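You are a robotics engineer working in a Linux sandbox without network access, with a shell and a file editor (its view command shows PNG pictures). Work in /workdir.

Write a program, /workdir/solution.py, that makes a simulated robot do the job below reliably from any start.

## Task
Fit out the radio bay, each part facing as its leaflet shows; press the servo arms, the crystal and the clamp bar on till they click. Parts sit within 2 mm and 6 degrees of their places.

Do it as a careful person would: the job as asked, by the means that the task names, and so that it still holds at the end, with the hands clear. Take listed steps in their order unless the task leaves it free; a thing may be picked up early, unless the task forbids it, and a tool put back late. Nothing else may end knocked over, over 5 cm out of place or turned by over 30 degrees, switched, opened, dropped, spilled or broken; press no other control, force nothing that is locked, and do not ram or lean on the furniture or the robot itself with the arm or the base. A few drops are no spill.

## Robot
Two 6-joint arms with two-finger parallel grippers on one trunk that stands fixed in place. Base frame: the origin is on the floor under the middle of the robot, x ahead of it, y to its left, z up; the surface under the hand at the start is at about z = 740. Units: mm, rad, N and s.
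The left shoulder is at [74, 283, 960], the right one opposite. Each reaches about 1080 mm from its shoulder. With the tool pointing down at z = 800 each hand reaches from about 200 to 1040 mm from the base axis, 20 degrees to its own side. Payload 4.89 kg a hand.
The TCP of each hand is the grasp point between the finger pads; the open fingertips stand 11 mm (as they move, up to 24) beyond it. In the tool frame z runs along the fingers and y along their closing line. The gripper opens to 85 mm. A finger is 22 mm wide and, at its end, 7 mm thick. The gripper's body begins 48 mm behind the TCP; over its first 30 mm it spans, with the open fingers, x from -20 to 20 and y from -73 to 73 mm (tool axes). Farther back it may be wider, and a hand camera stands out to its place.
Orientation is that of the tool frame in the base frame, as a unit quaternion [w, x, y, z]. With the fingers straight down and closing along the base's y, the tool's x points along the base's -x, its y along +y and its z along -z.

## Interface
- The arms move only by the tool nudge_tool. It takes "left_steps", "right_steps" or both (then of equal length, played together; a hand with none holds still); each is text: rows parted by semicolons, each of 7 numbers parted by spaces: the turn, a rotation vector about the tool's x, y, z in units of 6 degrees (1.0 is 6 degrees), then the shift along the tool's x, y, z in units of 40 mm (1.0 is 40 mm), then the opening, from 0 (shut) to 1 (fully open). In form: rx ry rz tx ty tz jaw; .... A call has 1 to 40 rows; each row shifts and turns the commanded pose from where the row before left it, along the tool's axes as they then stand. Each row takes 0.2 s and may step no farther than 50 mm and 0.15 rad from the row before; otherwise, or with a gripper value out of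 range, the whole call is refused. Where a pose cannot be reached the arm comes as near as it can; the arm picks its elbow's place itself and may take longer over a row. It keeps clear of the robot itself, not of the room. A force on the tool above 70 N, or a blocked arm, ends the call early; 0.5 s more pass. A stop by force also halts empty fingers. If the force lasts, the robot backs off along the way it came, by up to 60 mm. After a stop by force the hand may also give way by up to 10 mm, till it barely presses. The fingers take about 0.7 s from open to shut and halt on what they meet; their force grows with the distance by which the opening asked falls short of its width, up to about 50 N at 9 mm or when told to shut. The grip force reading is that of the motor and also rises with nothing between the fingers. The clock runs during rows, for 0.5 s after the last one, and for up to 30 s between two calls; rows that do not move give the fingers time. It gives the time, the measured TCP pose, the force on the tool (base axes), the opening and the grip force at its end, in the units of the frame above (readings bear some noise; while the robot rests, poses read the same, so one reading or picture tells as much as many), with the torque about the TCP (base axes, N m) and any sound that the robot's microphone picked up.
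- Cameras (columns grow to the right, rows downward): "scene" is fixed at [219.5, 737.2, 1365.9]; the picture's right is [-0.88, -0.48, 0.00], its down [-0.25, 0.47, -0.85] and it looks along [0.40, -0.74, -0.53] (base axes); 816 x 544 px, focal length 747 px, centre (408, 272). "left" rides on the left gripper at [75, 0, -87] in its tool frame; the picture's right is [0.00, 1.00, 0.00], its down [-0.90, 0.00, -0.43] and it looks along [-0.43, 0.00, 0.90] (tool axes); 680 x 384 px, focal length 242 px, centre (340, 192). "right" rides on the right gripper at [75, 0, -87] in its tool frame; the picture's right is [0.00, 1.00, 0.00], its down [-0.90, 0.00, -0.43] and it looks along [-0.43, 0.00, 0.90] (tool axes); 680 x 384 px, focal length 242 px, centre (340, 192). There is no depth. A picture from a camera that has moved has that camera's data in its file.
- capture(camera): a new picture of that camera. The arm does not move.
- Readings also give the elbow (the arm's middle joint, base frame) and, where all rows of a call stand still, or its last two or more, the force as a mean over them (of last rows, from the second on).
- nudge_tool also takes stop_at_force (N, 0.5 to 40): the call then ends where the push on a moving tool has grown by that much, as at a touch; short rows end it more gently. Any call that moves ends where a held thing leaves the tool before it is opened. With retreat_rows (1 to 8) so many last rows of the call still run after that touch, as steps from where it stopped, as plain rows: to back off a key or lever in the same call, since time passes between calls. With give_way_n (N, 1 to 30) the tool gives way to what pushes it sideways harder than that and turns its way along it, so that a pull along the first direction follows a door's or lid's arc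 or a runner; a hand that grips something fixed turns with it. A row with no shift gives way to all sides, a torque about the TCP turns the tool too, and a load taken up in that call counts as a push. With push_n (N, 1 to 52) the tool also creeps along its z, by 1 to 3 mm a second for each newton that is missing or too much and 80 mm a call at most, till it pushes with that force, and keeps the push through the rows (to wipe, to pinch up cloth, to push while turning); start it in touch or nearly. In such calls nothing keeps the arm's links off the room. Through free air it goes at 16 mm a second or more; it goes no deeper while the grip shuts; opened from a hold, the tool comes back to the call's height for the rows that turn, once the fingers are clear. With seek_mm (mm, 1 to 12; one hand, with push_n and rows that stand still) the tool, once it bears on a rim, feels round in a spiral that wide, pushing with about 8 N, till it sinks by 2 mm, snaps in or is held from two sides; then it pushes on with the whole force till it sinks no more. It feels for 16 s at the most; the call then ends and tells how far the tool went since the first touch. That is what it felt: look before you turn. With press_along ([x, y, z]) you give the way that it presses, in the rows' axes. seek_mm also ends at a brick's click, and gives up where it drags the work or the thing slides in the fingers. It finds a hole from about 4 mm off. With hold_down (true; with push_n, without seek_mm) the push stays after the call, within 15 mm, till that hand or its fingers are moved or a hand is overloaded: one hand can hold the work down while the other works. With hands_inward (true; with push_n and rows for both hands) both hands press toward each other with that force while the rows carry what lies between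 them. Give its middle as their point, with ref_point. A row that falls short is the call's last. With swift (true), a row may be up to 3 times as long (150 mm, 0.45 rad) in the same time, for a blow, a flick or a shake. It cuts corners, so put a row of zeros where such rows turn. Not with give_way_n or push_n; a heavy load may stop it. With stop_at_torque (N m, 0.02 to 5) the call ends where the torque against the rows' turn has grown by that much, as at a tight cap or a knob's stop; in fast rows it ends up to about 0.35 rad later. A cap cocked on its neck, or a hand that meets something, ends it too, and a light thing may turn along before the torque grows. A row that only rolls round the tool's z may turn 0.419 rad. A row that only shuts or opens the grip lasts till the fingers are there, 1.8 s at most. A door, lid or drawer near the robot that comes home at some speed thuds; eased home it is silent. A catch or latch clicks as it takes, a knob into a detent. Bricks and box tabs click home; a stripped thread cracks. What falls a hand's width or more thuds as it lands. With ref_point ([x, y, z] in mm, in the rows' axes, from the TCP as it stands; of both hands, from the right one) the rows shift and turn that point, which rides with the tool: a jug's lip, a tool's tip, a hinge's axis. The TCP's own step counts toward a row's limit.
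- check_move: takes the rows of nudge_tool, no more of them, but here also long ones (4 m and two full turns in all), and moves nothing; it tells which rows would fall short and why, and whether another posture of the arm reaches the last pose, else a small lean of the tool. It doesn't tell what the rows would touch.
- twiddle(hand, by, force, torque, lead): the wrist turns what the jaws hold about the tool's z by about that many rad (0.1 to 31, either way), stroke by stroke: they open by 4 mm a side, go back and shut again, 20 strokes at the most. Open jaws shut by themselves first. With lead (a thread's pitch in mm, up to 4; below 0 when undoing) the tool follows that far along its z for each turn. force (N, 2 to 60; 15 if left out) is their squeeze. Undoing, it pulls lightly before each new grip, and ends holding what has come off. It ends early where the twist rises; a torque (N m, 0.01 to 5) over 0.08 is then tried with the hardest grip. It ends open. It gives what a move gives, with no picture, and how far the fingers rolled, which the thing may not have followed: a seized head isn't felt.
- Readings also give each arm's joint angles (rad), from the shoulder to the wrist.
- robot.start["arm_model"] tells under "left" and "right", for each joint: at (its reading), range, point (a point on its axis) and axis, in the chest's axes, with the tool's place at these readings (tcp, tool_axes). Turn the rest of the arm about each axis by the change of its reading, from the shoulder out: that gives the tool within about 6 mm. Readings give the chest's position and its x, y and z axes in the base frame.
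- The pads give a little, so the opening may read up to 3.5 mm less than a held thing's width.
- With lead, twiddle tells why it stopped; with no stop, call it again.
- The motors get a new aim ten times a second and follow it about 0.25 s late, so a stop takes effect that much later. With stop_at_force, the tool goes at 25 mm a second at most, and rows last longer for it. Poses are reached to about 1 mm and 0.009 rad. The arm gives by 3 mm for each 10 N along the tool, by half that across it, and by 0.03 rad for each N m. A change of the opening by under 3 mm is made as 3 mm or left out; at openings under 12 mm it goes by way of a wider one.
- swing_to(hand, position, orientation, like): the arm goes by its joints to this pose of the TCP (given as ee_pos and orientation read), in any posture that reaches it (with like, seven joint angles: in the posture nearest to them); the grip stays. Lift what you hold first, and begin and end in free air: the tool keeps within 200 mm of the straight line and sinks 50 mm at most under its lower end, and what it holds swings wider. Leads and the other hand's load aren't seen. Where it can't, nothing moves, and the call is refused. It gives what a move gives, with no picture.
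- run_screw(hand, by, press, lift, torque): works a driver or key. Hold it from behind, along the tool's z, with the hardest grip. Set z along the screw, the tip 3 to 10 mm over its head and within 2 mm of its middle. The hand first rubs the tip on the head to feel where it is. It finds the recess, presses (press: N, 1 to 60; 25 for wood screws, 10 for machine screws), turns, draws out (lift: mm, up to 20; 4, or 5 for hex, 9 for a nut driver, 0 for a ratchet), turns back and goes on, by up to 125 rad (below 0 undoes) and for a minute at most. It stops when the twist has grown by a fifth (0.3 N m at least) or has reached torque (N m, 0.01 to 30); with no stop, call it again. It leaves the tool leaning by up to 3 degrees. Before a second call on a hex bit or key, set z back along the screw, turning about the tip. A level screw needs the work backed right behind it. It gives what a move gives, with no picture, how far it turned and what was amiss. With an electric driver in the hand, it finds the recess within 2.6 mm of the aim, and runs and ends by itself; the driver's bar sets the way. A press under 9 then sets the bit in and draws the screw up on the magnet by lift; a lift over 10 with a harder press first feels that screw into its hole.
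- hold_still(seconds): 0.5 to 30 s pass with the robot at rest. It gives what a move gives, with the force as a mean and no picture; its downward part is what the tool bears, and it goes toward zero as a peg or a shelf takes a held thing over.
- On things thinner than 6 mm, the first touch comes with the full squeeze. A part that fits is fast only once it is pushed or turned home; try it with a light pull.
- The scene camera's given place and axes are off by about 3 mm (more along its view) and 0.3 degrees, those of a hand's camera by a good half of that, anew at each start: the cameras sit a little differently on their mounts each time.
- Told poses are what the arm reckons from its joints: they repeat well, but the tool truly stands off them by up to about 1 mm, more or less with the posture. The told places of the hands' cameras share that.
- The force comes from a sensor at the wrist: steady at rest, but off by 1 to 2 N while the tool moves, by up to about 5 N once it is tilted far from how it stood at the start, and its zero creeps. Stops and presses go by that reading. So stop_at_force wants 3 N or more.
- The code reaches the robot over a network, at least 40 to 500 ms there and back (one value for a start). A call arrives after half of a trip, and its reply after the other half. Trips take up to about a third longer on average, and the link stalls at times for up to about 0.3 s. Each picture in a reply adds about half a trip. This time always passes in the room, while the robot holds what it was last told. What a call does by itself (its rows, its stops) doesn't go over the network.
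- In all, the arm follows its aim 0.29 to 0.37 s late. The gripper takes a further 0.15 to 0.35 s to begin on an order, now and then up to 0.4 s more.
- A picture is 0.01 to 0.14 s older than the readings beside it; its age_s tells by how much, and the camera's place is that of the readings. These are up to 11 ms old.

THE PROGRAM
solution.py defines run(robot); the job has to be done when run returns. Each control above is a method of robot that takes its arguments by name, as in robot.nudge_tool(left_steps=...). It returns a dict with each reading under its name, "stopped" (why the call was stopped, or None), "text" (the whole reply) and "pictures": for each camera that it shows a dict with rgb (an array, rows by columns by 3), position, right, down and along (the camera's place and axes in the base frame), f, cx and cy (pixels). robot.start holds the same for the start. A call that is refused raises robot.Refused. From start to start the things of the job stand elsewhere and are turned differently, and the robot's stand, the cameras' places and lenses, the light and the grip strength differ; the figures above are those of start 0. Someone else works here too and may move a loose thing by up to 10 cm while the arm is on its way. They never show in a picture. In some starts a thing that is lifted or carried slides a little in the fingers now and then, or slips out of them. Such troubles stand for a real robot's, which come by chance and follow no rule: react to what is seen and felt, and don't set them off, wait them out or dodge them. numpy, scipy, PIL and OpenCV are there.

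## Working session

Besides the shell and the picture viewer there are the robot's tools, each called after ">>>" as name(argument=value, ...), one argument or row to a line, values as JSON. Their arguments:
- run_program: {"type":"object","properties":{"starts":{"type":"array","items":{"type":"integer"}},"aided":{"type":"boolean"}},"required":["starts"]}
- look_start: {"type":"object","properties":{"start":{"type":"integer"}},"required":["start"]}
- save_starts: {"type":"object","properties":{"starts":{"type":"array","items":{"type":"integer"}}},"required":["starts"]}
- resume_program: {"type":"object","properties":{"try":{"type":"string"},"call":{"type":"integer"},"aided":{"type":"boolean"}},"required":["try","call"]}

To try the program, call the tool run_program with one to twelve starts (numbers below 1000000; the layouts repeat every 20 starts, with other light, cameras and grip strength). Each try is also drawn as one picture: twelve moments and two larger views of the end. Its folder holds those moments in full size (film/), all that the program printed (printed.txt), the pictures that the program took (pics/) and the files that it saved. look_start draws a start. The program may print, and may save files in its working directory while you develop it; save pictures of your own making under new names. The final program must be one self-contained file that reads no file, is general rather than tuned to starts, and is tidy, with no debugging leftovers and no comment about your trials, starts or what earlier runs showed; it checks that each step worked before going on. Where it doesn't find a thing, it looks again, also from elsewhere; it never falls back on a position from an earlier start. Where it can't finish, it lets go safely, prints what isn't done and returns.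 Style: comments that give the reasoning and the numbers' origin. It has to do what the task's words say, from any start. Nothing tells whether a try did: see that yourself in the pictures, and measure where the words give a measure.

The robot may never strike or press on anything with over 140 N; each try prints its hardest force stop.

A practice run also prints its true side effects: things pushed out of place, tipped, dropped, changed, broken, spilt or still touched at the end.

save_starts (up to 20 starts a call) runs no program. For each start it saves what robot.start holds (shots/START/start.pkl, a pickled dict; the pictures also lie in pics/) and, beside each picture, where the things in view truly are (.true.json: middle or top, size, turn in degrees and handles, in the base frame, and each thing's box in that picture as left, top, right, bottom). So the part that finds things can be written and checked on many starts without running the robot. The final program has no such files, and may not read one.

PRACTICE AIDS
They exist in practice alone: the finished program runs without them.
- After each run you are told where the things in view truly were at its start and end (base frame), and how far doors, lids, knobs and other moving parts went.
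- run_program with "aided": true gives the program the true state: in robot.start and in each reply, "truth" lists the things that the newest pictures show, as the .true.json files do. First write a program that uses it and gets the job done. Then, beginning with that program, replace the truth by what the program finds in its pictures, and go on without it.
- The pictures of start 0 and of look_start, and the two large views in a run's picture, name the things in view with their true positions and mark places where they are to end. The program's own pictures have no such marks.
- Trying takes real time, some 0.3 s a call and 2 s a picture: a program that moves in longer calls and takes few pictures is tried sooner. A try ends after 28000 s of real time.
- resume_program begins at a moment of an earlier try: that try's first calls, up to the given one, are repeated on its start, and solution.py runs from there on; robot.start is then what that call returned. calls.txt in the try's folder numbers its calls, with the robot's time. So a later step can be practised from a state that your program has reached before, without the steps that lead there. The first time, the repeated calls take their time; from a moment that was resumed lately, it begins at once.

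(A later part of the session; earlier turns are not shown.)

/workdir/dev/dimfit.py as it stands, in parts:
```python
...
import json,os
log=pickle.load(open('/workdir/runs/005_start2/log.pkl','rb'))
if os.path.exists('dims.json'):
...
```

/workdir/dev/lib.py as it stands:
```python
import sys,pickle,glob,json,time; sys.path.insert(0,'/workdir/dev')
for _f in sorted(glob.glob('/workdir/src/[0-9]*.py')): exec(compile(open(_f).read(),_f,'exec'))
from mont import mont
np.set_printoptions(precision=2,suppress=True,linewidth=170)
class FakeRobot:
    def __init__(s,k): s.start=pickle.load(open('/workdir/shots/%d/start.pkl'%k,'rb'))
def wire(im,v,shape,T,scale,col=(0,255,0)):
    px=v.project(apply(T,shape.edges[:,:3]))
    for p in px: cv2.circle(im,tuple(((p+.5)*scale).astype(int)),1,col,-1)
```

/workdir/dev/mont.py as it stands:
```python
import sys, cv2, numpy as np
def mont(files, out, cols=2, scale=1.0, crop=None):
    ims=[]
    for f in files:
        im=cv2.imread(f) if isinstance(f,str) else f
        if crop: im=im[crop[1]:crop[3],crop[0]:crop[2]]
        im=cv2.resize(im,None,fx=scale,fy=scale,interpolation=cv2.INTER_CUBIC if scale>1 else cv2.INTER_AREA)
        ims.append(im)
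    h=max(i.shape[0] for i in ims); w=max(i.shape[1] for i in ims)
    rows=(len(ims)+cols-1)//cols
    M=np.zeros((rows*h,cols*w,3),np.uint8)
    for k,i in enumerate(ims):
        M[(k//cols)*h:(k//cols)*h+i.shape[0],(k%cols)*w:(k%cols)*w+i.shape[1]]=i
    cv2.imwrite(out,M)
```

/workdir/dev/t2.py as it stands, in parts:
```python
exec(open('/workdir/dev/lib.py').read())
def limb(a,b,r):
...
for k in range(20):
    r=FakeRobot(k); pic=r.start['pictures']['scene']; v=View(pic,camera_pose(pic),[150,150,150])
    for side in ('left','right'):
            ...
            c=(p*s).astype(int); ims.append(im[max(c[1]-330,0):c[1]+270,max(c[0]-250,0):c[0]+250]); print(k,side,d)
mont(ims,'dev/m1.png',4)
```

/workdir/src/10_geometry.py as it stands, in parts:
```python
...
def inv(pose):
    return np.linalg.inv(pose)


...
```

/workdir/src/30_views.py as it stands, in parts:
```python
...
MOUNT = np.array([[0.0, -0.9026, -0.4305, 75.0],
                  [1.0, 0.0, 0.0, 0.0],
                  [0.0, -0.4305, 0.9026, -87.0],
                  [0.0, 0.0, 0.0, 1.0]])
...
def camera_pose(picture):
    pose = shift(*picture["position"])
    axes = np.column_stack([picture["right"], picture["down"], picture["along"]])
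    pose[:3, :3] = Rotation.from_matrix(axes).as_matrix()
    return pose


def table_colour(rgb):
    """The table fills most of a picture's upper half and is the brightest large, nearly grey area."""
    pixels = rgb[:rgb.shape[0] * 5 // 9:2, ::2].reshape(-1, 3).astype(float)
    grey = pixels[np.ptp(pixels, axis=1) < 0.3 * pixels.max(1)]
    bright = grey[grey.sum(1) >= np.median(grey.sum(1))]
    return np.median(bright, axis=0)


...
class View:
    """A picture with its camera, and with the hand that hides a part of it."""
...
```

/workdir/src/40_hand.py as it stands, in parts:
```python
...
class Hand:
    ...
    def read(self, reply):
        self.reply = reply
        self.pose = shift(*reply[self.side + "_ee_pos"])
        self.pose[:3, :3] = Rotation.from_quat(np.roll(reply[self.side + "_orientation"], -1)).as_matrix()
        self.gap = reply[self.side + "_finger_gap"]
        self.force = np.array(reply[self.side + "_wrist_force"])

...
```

>>> run_program(
  starts=[110,111,112,113,114,115,116,117,118,119],
  aided=true,
)

```text
start 110: the program ran to its end; ended at 60 s after 42 calls; force stops 0; side effects: none; picture: runs/010_start110/film.png
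truly, at the start (base frame, mm): radio bay middle [694.0, 22.0, 781.0], turned 86.0 degrees; standard servo middle [739.0, 240.0, 762.0], turned -24.0 degrees; standard servo middle [474.0, 192.0, 762.0], turned -160.0 degrees; standard servo middle [666.0, 216.0, 762.0], turned -43.0 degrees; radio receiver middle [535.0, -218.0, 750.0], turned -169.0 degrees; receiver pack middle [725.0, -302.0, 754.0], turned 38.0 degrees; servo arm middle [542.0, 93.0, 765.0], turned -84.0 degrees; servo arm middle [546.0, 58.0, 765.0], turned -84.0 degrees; servo arm middle [550.0, 23.0, 765.0], turned -84.0 degrees; receiver crystal middle [782.0, -165.0, 743.0], turned -110.0 degrees; clamp bar middle [560.0, -71.0, 762.0], turned -84.0 degrees; leaflet middle [916.0, 41.0, 873.0], turned -92.0 degrees; small parts board middle [551.0, 11.0, 752.0], turned -84.0 degrees; green scrap tray middle [650.0, -410.0, 757.0], turned -90.0 degrees
truly, at the end (base frame, mm): radio bay middle [694.0, 22.0, 781.0], turned 86.0 degrees; standard servo middle [739.0, 240.0, 762.0], turned -24.0 degrees; standard servo middle [474.0, 192.0, 762.0], turned -160.0 degrees; standard servo middle [666.0, 216.0, 762.0], turned -43.0 degrees; radio receiver middle [535.0, -218.0, 750.0], turned -169.0 degrees; receiver pack middle [725.0, -302.0, 754.0], turned 38.0 degrees; servo arm middle [542.0, 93.0, 765.0], turned -84.0 degrees; servo arm middle [546.0, 58.0, 765.0], turned -84.0 degrees; servo arm middle [550.0, 23.0, 765.0], turned -84.0 degrees; receiver crystal middle [782.0, -165.0, 743.0], turned -110.0 degrees; clamp bar middle [560.0, -71.0, 762.0], turned -84.0 degrees; leaflet middle [916.0, 41.0, 873.0], turned -92.0 degrees; green scrap tray middle [650.0, -410.0, 757.0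], turned -90.0 degrees; small parts board middle [551.0, 11.0, 752.0], turned -84.0 degrees; folded blue t-shirt middle [620.0, 693.0, 771.0], turned -89.0 degrees; folded blue t-shirt middle [623.0, 697.0, 750.0], turned -91.0 degrees

start 111: the program ran to its end; ended at 73 s after 46 calls; force stops 0; side effects: none; picture: runs/010_start111/film.png
truly, at the start (base frame, mm): radio bay middle [788.0, 19.0, 781.0], turned -92.0 degrees; standard servo middle [733.0, 255.0, 762.0], turned -166.0 degrees; standard servo middle [651.0, 215.0, 762.0], turned 5.0 degrees; standard servo middle [508.0, 127.0, 762.0], turned -59.0 degrees; radio receiver middle [708.0, -209.0, 750.0], turned 75.0 degrees; receiver pack middle [639.0, -318.0, 754.0], turned -119.0 degrees; servo arm middle [594.0, 44.0, 765.0], turned -109.0 degrees; servo arm middle [583.0, 11.0, 765.0], turned -109.0 degrees; servo arm middle [572.0, -22.0, 765.0], turned -109.0 degrees; receiver crystal middle [683.0, -2.0, 743.0], turned -81.0 degrees; clamp bar middle [542.0, -112.0, 762.0], turned -109.0 degrees; small parts board middle [568.0, -34.0, 752.0], turned -109.0 degrees; green scrap tray middle [700.0, -460.0, 757.0], turned -90.0 degrees; folded blue t-shirt middle [670.0, 643.0, 771.0], turned -89.0 degrees
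truly, at the end (base frame, mm): radio bay middle [788.0, 19.0, 781.0], turned -92.0 degrees; standard servo middle [733.0, 255.0, 762.0], turned -166.0 degrees; standard servo middle [651.0, 215.0, 762.0], turned 5.0 degrees; standard servo middle [508.0, 127.0, 762.0], turned -59.0 degrees; radio receiver middle [708.0, -209.0, 750.0], turned 75.0 degrees; receiver pack middle [639.0, -318.0, 754.0], turned -119.0 degrees; servo arm middle [594.0, 44.0, 765.0], turned -109.0 degrees; servo arm middle [583.0, 11.0, 765.0], turned -109.0 degrees; servo arm middle [572.0, -22.0, 765.0], turned -109.0 degrees; receiver crystal middle [683.0, -2.0, 743.0], turned -81.0 degrees; clamp bar middle [542.0, -112.0, 762.0], turned -109.0 degrees; small parts board middle [568.0, -34.0, 752.0], turned -109.0 degrees; leaflet middle [984.0, -90.0, 873.0], turned -93.0 degrees; folded blue t-shirt middle [670.0, 643.0, 771.0], turned -89.0 degrees

start 112: the program ran to its end; ended at 55 s after 42 calls; force stops 0; side effects: none; picture: runs/010_start112/film.png
truly, at the start (base frame, mm): radio bay middle [647.0, -104.0, 781.0], turned -93.0 degrees; standard servo middle [556.0, 220.0, 762.0], turned 83.0 degrees; standard servo middle [637.0, 231.0, 762.0], turned -100.0 degrees; standard servo middle [571.0, 137.0, 762.0], turned -97.0 degrees; radio receiver middle [440.0, -218.0, 750.0], turned -148.0 degrees; receiver pack middle [501.0, -86.0, 754.0], turned -39.0 degrees; servo arm middle [461.0, 163.0, 765.0], turned -84.0 degrees; servo arm middle [465.0, 128.0, 765.0], turned -84.0 degrees; servo arm middle [469.0, 93.0, 765.0], turned -84.0 degrees; receiver crystal middle [504.0, 138.0, 751.0], turned -101.0 degrees; clamp bar middle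 [479.0, -1.0, 762.0], turned -84.0 degrees; green scrap tray middle [600.0, -360.0, 757.0], turned -90.0 degrees; small parts board middle [470.0, 81.0, 752.0], turned -84.0 degrees; leaflet middle [874.0, -26.0, 873.0], turned -86.0 degrees; spinner cone middle [640.0, -590.0, 894.0], turned -90.0 degrees; broken propeller middle [640.0, -583.0, 859.0], turned -90.0 degrees
truly, at the end (base frame, mm): radio bay middle [647.0, -104.0, 781.0], turned -93.0 degrees; standard servo middle [556.0, 220.0, 762.0], turned 83.0 degrees; standard servo middle [637.0, 231.0, 762.0], turned -100.0 degrees; standard servo middle [571.0, 137.0, 762.0], turned -97.0 degrees; radio receiver middle [440.0, -218.0, 750.0], turned -148.0 degrees; receiver pack middle [501.0, -86.0, 754.0], turned -39.0 degrees; servo arm middle [461.0, 163.0, 765.0], turned -84.0 degrees; servo arm middle [465.0, 128.0, 765.0], turned -84.0 degrees; servo arm middle [469.0, 93.0, 765.0], turned -84.0 degrees; receiver crystal middle [504.0, 138.0, 751.0], turned -101.0 degrees; clamp bar middle [479.0, -1.0, 762.0], turned -84.0 degrees; small parts board middle [470.0, 81.0, 752.0], turned -84.0 degrees; green scrap tray middle [600.0, -360.0, 757.0], turned -90.0 degrees; leaflet middle [874.0, -26.0, 873.0], turned -86.0 degrees; folded blue t-shirt middle [570.0, 743.0, 771.0], turned -89.0 degrees; folded blue t-shirt middle [573.0, 747.0, 750.0], turned -91.0 degrees

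start 113: the program ran to its end; ended at 67 s after 42 calls; force stops 0; side effects: none; picture: runs/010_start113/film.png
truly, at the start (base frame, mm): radio bay middle [691.0, -54.0, 781.0], turned -95.0 degrees; standard servo middle [832.0, 221.0, 762.0], turned 69.0 degrees; standard servo middle [545.0, 187.0, 762.0], turned 126.0 degrees; standard servo middle [648.0, 239.0, 762.0], turned 175.0 degrees; radio receiver middle [650.0, -257.0, 750.0], turned 135.0 degrees; receiver pack middle [444.0, -296.0, 754.0], turned 4.0 degrees; servo arm middle [541.0, 15.0, 765.0], turned -92.0 degrees; servo arm middle [540.0, -20.0, 765.0], turned -92.0 degrees; servo arm middle [539.0, -55.0, 765.0], turned -92.0 degrees; receiver crystal middle [545.0, -289.0, 743.0], turned -177.0 degrees; clamp bar middle [536.0, -150.0, 762.0], turned -92.0 degrees; green scrap tray middle [600.0, -410.0, 757.0], turned -90.0 degrees; small parts board middle [538.0, -67.0, 752.0], turned -92.0 degrees; leaflet middle [884.0, -30.0, 873.0], turned -90.0 degrees; broken propeller middle [640.0, -633.0, 859.0], turned -90.0 degrees; motor test stand middle [640.0, -640.0, 818.0], turned -90.0 degrees
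truly, at the end (base frame, mm): radio bay middle [691.0, -54.0, 781.0], turned -95.0 degrees; standard servo middle [832.0, 221.0, 762.0], turned 69.0 degrees; standard servo middle [545.0, 187.0, 762.0], turned 126.0 degrees; standard servo middle [648.0, 239.0, 762.0], turned 175.0 degrees; radio receiver middle [650.0, -257.0, 750.0], turned 135.0 degrees; receiver pack middle [444.0, -296.0, 754.0], turned 4.0 degrees; servo arm middle [541.0, 15.0, 765.0], turned -92.0 degrees; servo arm middle [540.0, -20.0, 765.0], turned -92.0 degrees; servo arm middle [539.0, -55.0, 765.0], turned -92.0 degrees; receiver crystal middle [545.0, -289.0, 743.0], turned -177.0 degrees; clamp bar middle [536.0, -150.0, 762.0], turned -92.0 degrees; green scrap tray middle [600.0, -410.0, 757.0], turned -90.0 degrees; small parts board middle [538.0, -67.0, 752.0], turned -92.0 degrees; broken propeller middle [640.0, -633.0, 859.0], turned -90.0 degrees; folded blue t-shirt middle [570.0, 693.0, 771.0], turned -89.0 degrees; motor test stand middle [640.0, -640.0, 818.0], turned -90.0 degrees

start 114: the program ran to its end; ended at 61 s after 46 calls; force stops 0; side effects: none; picture: runs/010_start114/film.png
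truly, at the start (base frame, mm): radio bay middle [692.0, 71.0, 781.0], turned -96.0 degrees; standard servo middle [757.0, 313.0, 762.0], turned -23.0 degrees; standard servo middle [617.0, 260.0, 762.0], turned -7.0 degrees; standard servo middle [657.0, 352.0, 762.0], turned -152.0 degrees; radio receiver middle [495.0, -54.0, 750.0], turned -118.0 degrees; receiver pack middle [661.0, -150.0, 754.0], turned 30.0 degrees; servo arm middle [512.0, 201.0, 765.0], turned -93.0 degrees; servo arm middle [510.0, 166.0, 765.0], turned -93.0 degrees; servo arm middle [509.0, 131.0, 765.0], turned -93.0 degrees; receiver crystal middle [583.0, -77.0, 743.0], turned 20.0 degrees; clamp bar middle [504.0, 36.0, 762.0], turned -93.0 degrees; green scrap tray middle [600.0, -310.0, 757.0], turned -90.0 degrees; small parts board middle [508.0, 119.0, 752.0], turned -93.0 degrees
truly, at the end (base frame, mm): radio bay middle [692.0, 71.0, 781.0], turned -96.0 degrees; standard servo middle [757.0, 313.0, 762.0], turned -23.0 degrees; standard servo middle [617.0, 260.0, 762.0], turned -7.0 degrees; standard servo middle [657.0, 352.0, 762.0], turned -152.0 degrees; radio receiver middle [495.0, -54.0, 750.0], turned -118.0 degrees; receiver pack middle [661.0, -150.0, 754.0], turned 30.0 degrees; servo arm middle [512.0, 201.0, 765.0], turned -93.0 degrees; servo arm middle [510.0, 166.0, 765.0], turned -93.0 degrees; servo arm middle [509.0, 131.0, 765.0], turned -93.0 degrees; receiver crystal middle [583.0, -77.0, 743.0], turned 20.0 degrees; clamp bar middle [504.0, 36.0, 762.0], turned -93.0 degrees; small parts board middle [508.0, 119.0, 752.0], turned -93.0 degrees; green scrap tray middle [600.0, -310.0, 757.0], turned -90.0 degrees; leaflet middle [885.0, 57.0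, 873.0], turned -91.0 degrees

start 115: the program ran to its end; ended at 60 s after 42 calls; force stops 0; side effects: none; picture: runs/010_start115/film.png
truly, at the start (base frame, mm): radio bay middle [657.0, 48.0, 781.0], turned -91.0 degrees; standard servo middle [574.0, 313.0, 762.0], turned -103.0 degrees; standard servo middle [692.0, 226.0, 762.0], turned 87.0 degrees; standard servo middle [419.0, 289.0, 762.0], turned -62.0 degrees; radio receiver middle [620.0, -222.0, 750.0], turned -53.0 degrees; receiver pack middle [380.0, 58.0, 754.0], turned 161.0 degrees; servo arm middle [509.0, 70.0, 765.0], turned -91.0 degrees; servo arm middle [508.0, 35.0, 765.0], turned -91.0 degrees; servo arm middle [507.0, 0.0, 765.0], turned -91.0 degrees; receiver crystal middle [720.0, -212.0, 743.0], turned -21.0 degrees; clamp bar middle [506.0, -95.0, 762.0], turned -91.0 degrees; green scrap tray middle [600.0, -360.0, 757.0], turned -90.0 degrees; leaflet middle [888.0, -111.0, 873.0], turned -89.0 degrees; spinner cone middle [640.0, -590.0, 894.0], turned -90.0 degrees; small parts board middle [507.0, -13.0, 752.0], turned -91.0 degrees; broken propeller middle [640.0, -583.0, 859.0], turned -90.0 degrees
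truly, at the end (base frame, mm): radio bay middle [657.0, 48.0, 781.0], turned -91.0 degrees; standard servo middle [574.0, 313.0, 762.0], turned -103.0 degrees; standard servo middle [692.0, 226.0, 762.0], turned 87.0 degrees; standard servo middle [419.0, 289.0, 762.0], turned -62.0 degrees; radio receiver middle [620.0, -222.0, 750.0], turned -53.0 degrees; receiver pack middle [380.0, 58.0, 754.0], turned 161.0 degrees; servo arm middle [509.0, 70.0, 765.0], turned -91.0 degrees; servo arm middle [508.0, 35.0, 765.0], turned -91.0 degrees; servo arm middle [507.0, 0.0, 765.0], turned -91.0 degrees; receiver crystal middle [720.0, -212.0, 743.0], turned -21.0 degrees; clamp bar middle [506.0, -95.0, 762.0], turned -91.0 degrees; leaflet middle [888.0, -111.0, 873.0], turned -89.0 degrees; green scrap tray middle [600.0, -360.0, 757.0], turned -90.0 degrees; small parts board middle [507.0, -13.0, 752.0], turned -91.0 degrees; motor test stand middle [640.0, -590.0, 818.0], turned -90.0 degrees; folded blue t-shirt middle [570.0, 743.0, 771.0], turned -89.0 degrees

start 116: the program ran to its end; ended at 62 s after 42 calls; force stops 0; side effects: none; picture: runs/010_start116/film.png
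truly, at the start (base frame, mm): radio bay middle [659.0, -33.0, 781.0], turned 93.0 degrees; standard servo middle [583.0, 228.0, 762.0], turned -64.0 degrees; standard servo middle [654.0, 218.0, 762.0], turned 4.0 degrees; standard servo middle [516.0, 346.0, 762.0], turned -67.0 degrees; radio receiver middle [677.0, -220.0, 750.0], turned 160.0 degrees; receiver pack middle [376.0, -48.0, 754.0], turned -164.0 degrees; servo arm middle [484.0, 87.0, 765.0], turned -83.0 degrees; servo arm middle [489.0, 52.0, 765.0], turned -83.0 degrees; servo arm middle [493.0, 18.0, 765.0], turned -83.0 degrees; receiver crystal middle [630.0, 160.0, 743.0], turned -58.0 degrees; clamp bar middle [505.0, -77.0, 762.0], turned -83.0 degrees; green scrap tray middle [600.0, -360.0, 757.0], turned -90.0 degrees; spinner cone middle [640.0, -590.0, 894.0], turned -90.0 degrees; broken propeller middle [640.0, -583.0, 859.0], turned -90.0 degrees; drive plate middle [640.0, -590.0, 850.0], turned -90.0 degrees; leaflet middle [884.0, 20.0, 873.0], turned -90.0 degrees
truly, at the end (base frame, mm): radio bay middle [659.0, -33.0, 781.0], turned 93.0 degrees; standard servo middle [583.0, 228.0, 762.0], turned -64.0 degrees; standard servo middle [654.0, 218.0, 762.0], turned 4.0 degrees; standard servo middle [516.0, 346.0, 762.0], turned -67.0 degrees; radio receiver middle [677.0, -220.0, 750.0], turned 160.0 degrees; receiver pack middle [376.0, -48.0, 754.0], turned -164.0 degrees; servo arm middle [484.0, 87.0, 765.0], turned -83.0 degrees; servo arm middle [489.0, 52.0, 765.0], turned -83.0 degrees; servo arm middle [493.0, 18.0, 765.0], turned -83.0 degrees; receiver crystal middle [630.0, 160.0, 743.0], turned -58.0 degrees; clamp bar middle [505.0, -77.0, 762.0], turned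 -83.0 degrees; small parts board middle [495.0, 5.0, 752.0], turned -83.0 degrees; folded blue t-shirt middle [570.0, 743.0, 771.0], turned -89.0 degrees; green scrap tray middle [600.0, -360.0, 757.0], turned -90.0 degrees

start 117: the program ran to its end; ended at 71 s after 46 calls; force stops 0; side effects: none; picture: runs/010_start117/film.png
truly, at the start (base frame, mm): radio bay middle [729.0, 111.0, 781.0], turned -84.0 degrees; standard servo middle [739.0, 319.0, 762.0], turned 88.0 degrees; standard servo middle [606.0, 220.0, 762.0], turned -22.0 degrees; standard servo middle [489.0, 191.0, 762.0], turned -76.0 degrees; radio receiver middle [663.0, -200.0, 750.0], turned 172.0 degrees; receiver pack middle [782.0, -106.0, 754.0], turned 170.0 degrees; servo arm middle [528.0, 109.0, 765.0], turned -97.0 degrees; servo arm middle [524.0, 74.0, 765.0], turned -97.0 degrees; servo arm middle [520.0, 39.0, 765.0], turned -97.0 degrees; receiver crystal middle [619.0, 31.0, 743.0], turned 162.0 degrees; clamp bar middle [509.0, -55.0, 762.0], turned -97.0 degrees; green scrap tray middle [650.0, -310.0, 757.0], turned -90.0 degrees; spinner cone middle [690.0, -540.0, 894.0], turned -90.0 degrees; broken propeller middle [690.0, -533.0, 859.0], turned -90.0 degrees; drive plate middle [690.0, -540.0, 850.0], turned -90.0 degrees; motor test stand middle [690.0, -540.0, 818.0], turned -90.0 degrees
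truly, at the end (base frame, mm): radio bay middle [729.0, 111.0, 781.0], turned -84.0 degrees; standard servo middle [739.0, 319.0, 762.0], turned 88.0 degrees; standard servo middle [606.0, 220.0, 762.0], turned -22.0 degrees; standard servo middle [489.0, 191.0, 762.0], turned -76.0 degrees; radio receiver middle [663.0, -200.0, 750.0], turned 172.0 degrees; receiver pack middle [782.0, -106.0, 754.0], turned 170.0 degrees; servo arm middle [528.0, 109.0, 765.0], turned -97.0 degrees; servo arm middle [524.0, 74.0, 765.0], turned -97.0 degrees; servo arm middle [520.0, 39.0, 765.0], turned -97.0 degrees; receiver crystal middle [619.0, 31.0, 743.0], turned 162.0 degrees; clamp bar middle [509.0, -55.0, 762.0], turned -97.0 degrees; small parts board middle [518.0, 27.0, 752.0], turned -97.0 degrees; leaflet middle [937.0, 72.0, 873.0], turned -88.0 degrees; green scrap tray middle [650.0, -310.0, 757.0], turned -90.0 degrees

start 118: the program ran to its end; ended at 70 s after 46 calls; force stops 0; side effects: none; picture: runs/010_start118/film.png
truly, at the start (base frame, mm): radio bay middle [705.0, 107.0, 781.0], turned -90.0 degrees; standard servo middle [541.0, 332.0, 762.0], turned 84.0 degrees; standard servo middle [391.0, 121.0, 762.0], turned -19.0 degrees; standard servo middle [526.0, 225.0, 762.0], turned 153.0 degrees; radio receiver middle [679.0, -174.0, 750.0], turned 90.0 degrees; receiver pack middle [627.0, -105.0, 754.0], turned -122.0 degrees; servo arm middle [510.0, 155.0, 765.0], turned -90.0 degrees; servo arm middle [510.0, 120.0, 765.0], turned -90.0 degrees; servo arm middle [510.0, 85.0, 765.0], turned -90.0 degrees; receiver crystal middle [611.0, 19.0, 743.0], turned 9.0 degrees; clamp bar middle [510.0, -10.0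, 762.0], turned -90.0 degrees; green scrap tray middle [600.0, -310.0, 757.0], turned -90.0 degrees; spinner cone middle [640.0, -540.0, 894.0], turned -90.0 degrees; broken propeller middle [640.0, -533.0, 859.0], turned -90.0 degrees; drive plate middle [640.0, -540.0, 850.0], turned -90.0 degrees; leaflet middle [890.0, 153.0, 873.0], turned -90.0 degrees
truly, at the end (base frame, mm): radio bay middle [705.0, 107.0, 781.0], turned -90.0 degrees; standard servo middle [541.0, 332.0, 762.0], turned 84.0 degrees; standard servo middle [391.0, 121.0, 762.0], turned -19.0 degrees; standard servo middle [526.0, 225.0, 762.0], turned 153.0 degrees; radio receiver middle [679.0, -174.0, 750.0], turned 90.0 degrees; receiver pack middle [627.0, -105.0, 754.0], turned -122.0 degrees; servo arm middle [510.0, 155.0, 765.0], turned -90.0 degrees; servo arm middle [510.0, 120.0, 765.0], turned -90.0 degrees; servo arm middle [510.0, 85.0, 765.0], turned -90.0 degrees; receiver crystal middle [611.0, 19.0, 743.0], turned 9.0 degrees; clamp bar middle [510.0, -10.0, 762.0], turned -90.0 degrees; small parts board middle [510.0, 72.0, 752.0], turned -90.0 degrees; leaflet middle [890.0, 153.0, 873.0], turned -90.0 degrees; green scrap tray middle [600.0, -310.0, 757.0], turned -90.0 degrees

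start 119: the program ran to its end; ended at 71 s after 46 calls; force stops 0; side effects: none; picture: runs/010_start119/film.png
truly, at the start (base frame, mm): radio bay middle [678.0, -94.0, 781.0], turned -95.0 degrees; standard servo middle [745.0, 213.0, 762.0], turned -162.0 degrees; standard servo middle [549.0, 226.0, 762.0], turned -153.0 degrees; standard servo middle [656.0, 148.0, 762.0], turned 157.0 degrees; radio receiver middle [366.0, -193.0, 750.0], turned -102.0 degrees; receiver pack middle [486.0, -248.0, 754.0], turned -73.0 degrees; servo arm middle [506.0, -11.0, 765.0], turned -88.0 degrees; servo arm middle [507.0, -46.0, 765.0], turned -88.0 degrees; servo arm middle [509.0, -81.0, 765.0], turned -88.0 degrees; receiver crystal middle [517.0, 94.0, 743.0], turned -67.0 degrees; clamp bar middle [512.0, -176.0, 762.0], turned -88.0 degrees; green scrap tray middle [600.0, -460.0, 757.0], turned -90.0 degrees; spinner cone middle [640.0, -690.0, 894.0], turned -90.0 degrees; broken propeller middle [640.0, -683.0, 859.0], turned -90.0 degrees; drive plate middle [640.0, -690.0, 850.0], turned -90.0 degrees; motor test stand middle [640.0, -690.0, 818.0], turned -90.0 degrees
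truly, at the end (base frame, mm): radio bay middle [678.0, -94.0, 781.0], turned -95.0 degrees; standard servo middle [745.0, 213.0, 762.0], turned -162.0 degrees; standard servo middle [549.0, 226.0, 762.0], turned -153.0 degrees; standard servo middle [656.0, 148.0, 762.0], turned 157.0 degrees; radio receiver middle [366.0, -193.0, 750.0], turned -102.0 degrees; receiver pack middle [486.0, -248.0, 754.0], turned -73.0 degrees; servo arm middle [506.0, -11.0, 765.0], turned -88.0 degrees; servo arm middle [507.0, -46.0, 765.0], turned -88.0 degrees; servo arm middle [509.0, -81.0, 765.0], turned -88.0 degrees; receiver crystal middle [517.0, 94.0, 743.0], turned -67.0 degrees; clamp bar middle [512.0, -176.0, 762.0], turned -88.0 degrees; small parts board middle [509.0, -93.0, 752.0], turned -88.0 degrees; folded blue t-shirt middle [570.0, 643.0, 771.0], turned -89.0 degrees; folded blue t-shirt middle [573.0, 647.0, 750.0], turned -91.0 degrees; leaflet middle [889.0, -81.0, 873.0], turned -89.0 degrees
```

```bash
cd /workdir; ls runs; du -sh runs; df -h . | tail -1
```

```text
002_start2
003_start2
004_start2
005_start2
006_start2
007_start2
008_start2
009_start100
009_start101
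009_start102
009_start103
009_start105
009_start106
009_start107
009_start108
009_start109
009_start4
010_start110
010_start111
010_start112
010_start113
010_start114
010_start115
010_start116
010_start117
010_start118
010_start119
815M	runs
/dev/vda        252G  2.3G   79G   3% /
```

```bash
cd /workdir; cat >> dev/lib.py <<'E'
SURV=sorted(glob.glob('/workdir/runs/009_*')+glob.glob('/workdir/runs/010_*'))
def bgr(rgb): return np.ascontiguousarray(rgb[:,:,::-1])
def mkview(side,o,c,white=None,mount=MOUNT):
    pic=c['pictures'][side]
    tool=camera_pose(pic)@inv(MOUNT); tool[:3,3]=o[side+'_ee_pos']
    v=View(pic,tool@mount,table_colour(pic['rgb']) if white is None else white,tool,o[side+'_finger_gap']); v.rgb=pic['rgb']; v.truth=c.get('truth')
    return v
E
cat > dev/t3.py <<'E'
exec(open('/workdir/dev/lib.py').read())
ims=[]
for d in SURV:
    st,log=pickle.load(open(d+'/log.pkl','rb'))
    out=[]
    for side in ('left','right'):
        out.append(str([table_colour(st['pictures'][side]['rgb']).astype(int).tolist()]+[table_colour(c['pictures'][s]['rgb']).astype(int).tolist() for n,s,o,c in log if s==side][:5]))
    print(d[-8:],out[0].replace(' ',''),'\n        ',out[1].replace(' ',''))
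    if d[-3:] in('100','rt4'): ims+=[bgr(log[i][3]['pictures'][log[i][1]]['rgb']) for i in (0,1,4,2,3,5)]
mont(ims,'dev/m1.png',3)
E
python dev/t3.py
```

```text
start100 [[150,146,134],[145,140,128],[140,135,123],[141,137,124],[135,130,118],[145,140,129]] 
         [[149,146,133],[138,136,125],[153,150,137],[154,152,140],[141,138,126],[135,131,119]]
start101 [[202,192,178],[216,206,192],[186,177,163],[195,185,171],[197,187,172],[190,181,167]] 
         [[167,159,145],[178,171,158],[202,194,178],[192,184,170],[183,175,160],[197,189,174]]
start102 [[178,161,141],[173,156,137],[184,167,146],[183,166,145],[172,154,133],[169,153,133]] 
         [[150,134,116],[140,125,109],[136,122,105],[151,135,119],[135,121,104],[138,124,108]]
start103 [[168,156,136],[167,155,136],[167,155,135],[171,158,138],[152,139,120],[153,141,123]] 
         [[134,124,109],[141,131,116],[133,122,108],[140,130,116],[135,125,111],[123,113,99]]
start105 [[188,174,157],[185,173,158],[179,166,150],[179,167,151],[178,164,147],[195,180,163]] 
         [[173,152,134],[173,152,134],[156,137,120],[169,149,131],[169,149,131],[157,139,122]]
start106 [[208,195,178],[199,187,171],[204,191,174],[186,174,159],[193,180,163],[190,178,163]] 
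         [[183,168,152],[173,159,143],[159,145,131],[166,152,137],[163,149,134],[158,145,130]]
start107 [[190,190,176],[207,208,193],[169,169,157],[200,200,185],[171,171,156],[168,168,155]] 
         [[141,139,127],[148,146,134],[150,147,134],[160,158,145],[148,145,132],[143,141,129]]
start108 [[169,158,142],[162,152,136],[147,137,122],[154,144,128],[146,135,120],[153,143,127]] 
         [[163,154,138],[182,172,154],[161,152,134],[170,161,143],[156,146,129],[155,144,127]]
start109 [[178,161,135],[163,148,124],[155,140,117],[173,156,131],[178,161,135],[172,155,131]] 
         [[136,121,102],[147,132,112],[132,118,98],[146,131,110],[147,132,111],[138,124,103]]
9_start4 [[255,255,255],[255,255,255],[255,255,247],[255,255,255],[255,253,233],[255,255,255]] 
         [[185,181,166],[165,161,147],[160,157,143],[182,179,164],[150,147,133],[165,162,148]]
start110 [[188,181,170],[161,156,147],[173,167,157],[171,165,154],[166,160,150],[172,166,157]] 
         [[165,151,136],[163,149,134],[148,136,122],[176,161,146],[164,150,135],[163,149,135]]
start111 [[212,206,199],[199,193,187],[199,192,186],[188,183,177],[192,185,179],[206,201,195]] 
         [[203,200,186],[191,188,175],[191,187,173],[188,184,171],[173,169,156],[183,179,166]]
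start112 [[229,221,202],[228,220,201],[225,217,199],[228,219,201],[208,199,181],[246,238,218]] 
         [[170,160,144],[173,162,147],[182,171,157],[180,170,156],[164,153,138],[184,174,158]]
start113 [[162,160,152],[161,159,152],[158,156,148],[155,153,147],[133,130,123],[146,144,138]] 
         [[131,125,114],[154,148,136],[135,129,117],[149,144,133],[119,114,103],[122,116,105]]
start114 [[217,198,177],[217,199,177],[222,203,182],[205,188,169],[210,192,171],[246,225,202]] 
         [[207,198,182],[204,195,180],[188,178,164],[183,174,162],[172,164,150],[201,191,177]]
start115 [[206,189,166],[212,195,171],[206,189,165],[207,189,165],[201,184,162],[207,190,167]] 
         [[192,180,162],[201,189,171],[199,186,169],[202,189,173],[179,168,151],[194,182,165]]
start116 [[176,171,155],[181,176,160],[171,166,151],[181,176,160],[160,154,138],[184,179,164]] 
         [[152,140,123],[156,144,128],[156,144,127],[159,147,131],[146,135,118],[151,138,121]]
start117 [[160,152,141],[168,159,148],[152,144,133],[157,149,138],[143,135,124],[160,152,141]] 
         [[153,138,122],[160,145,130],[151,135,119],[168,151,134],[159,143,127],[154,139,123]]
start118 [[180,166,137],[170,157,131],[169,155,128],[168,155,128],[149,136,111],[167,154,128]] 
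         [[136,121,98],[154,138,112],[144,128,103],[159,143,119],[157,141,114],[145,129,104]]
start119 [[161,155,143],[156,150,139],[141,135,124],[153,147,136],[148,142,129],[165,159,147]] 
         [[154,147,134],[167,159,146],[152,146,133],[157,150,138],[148,141,128],[175,168,154]]
```

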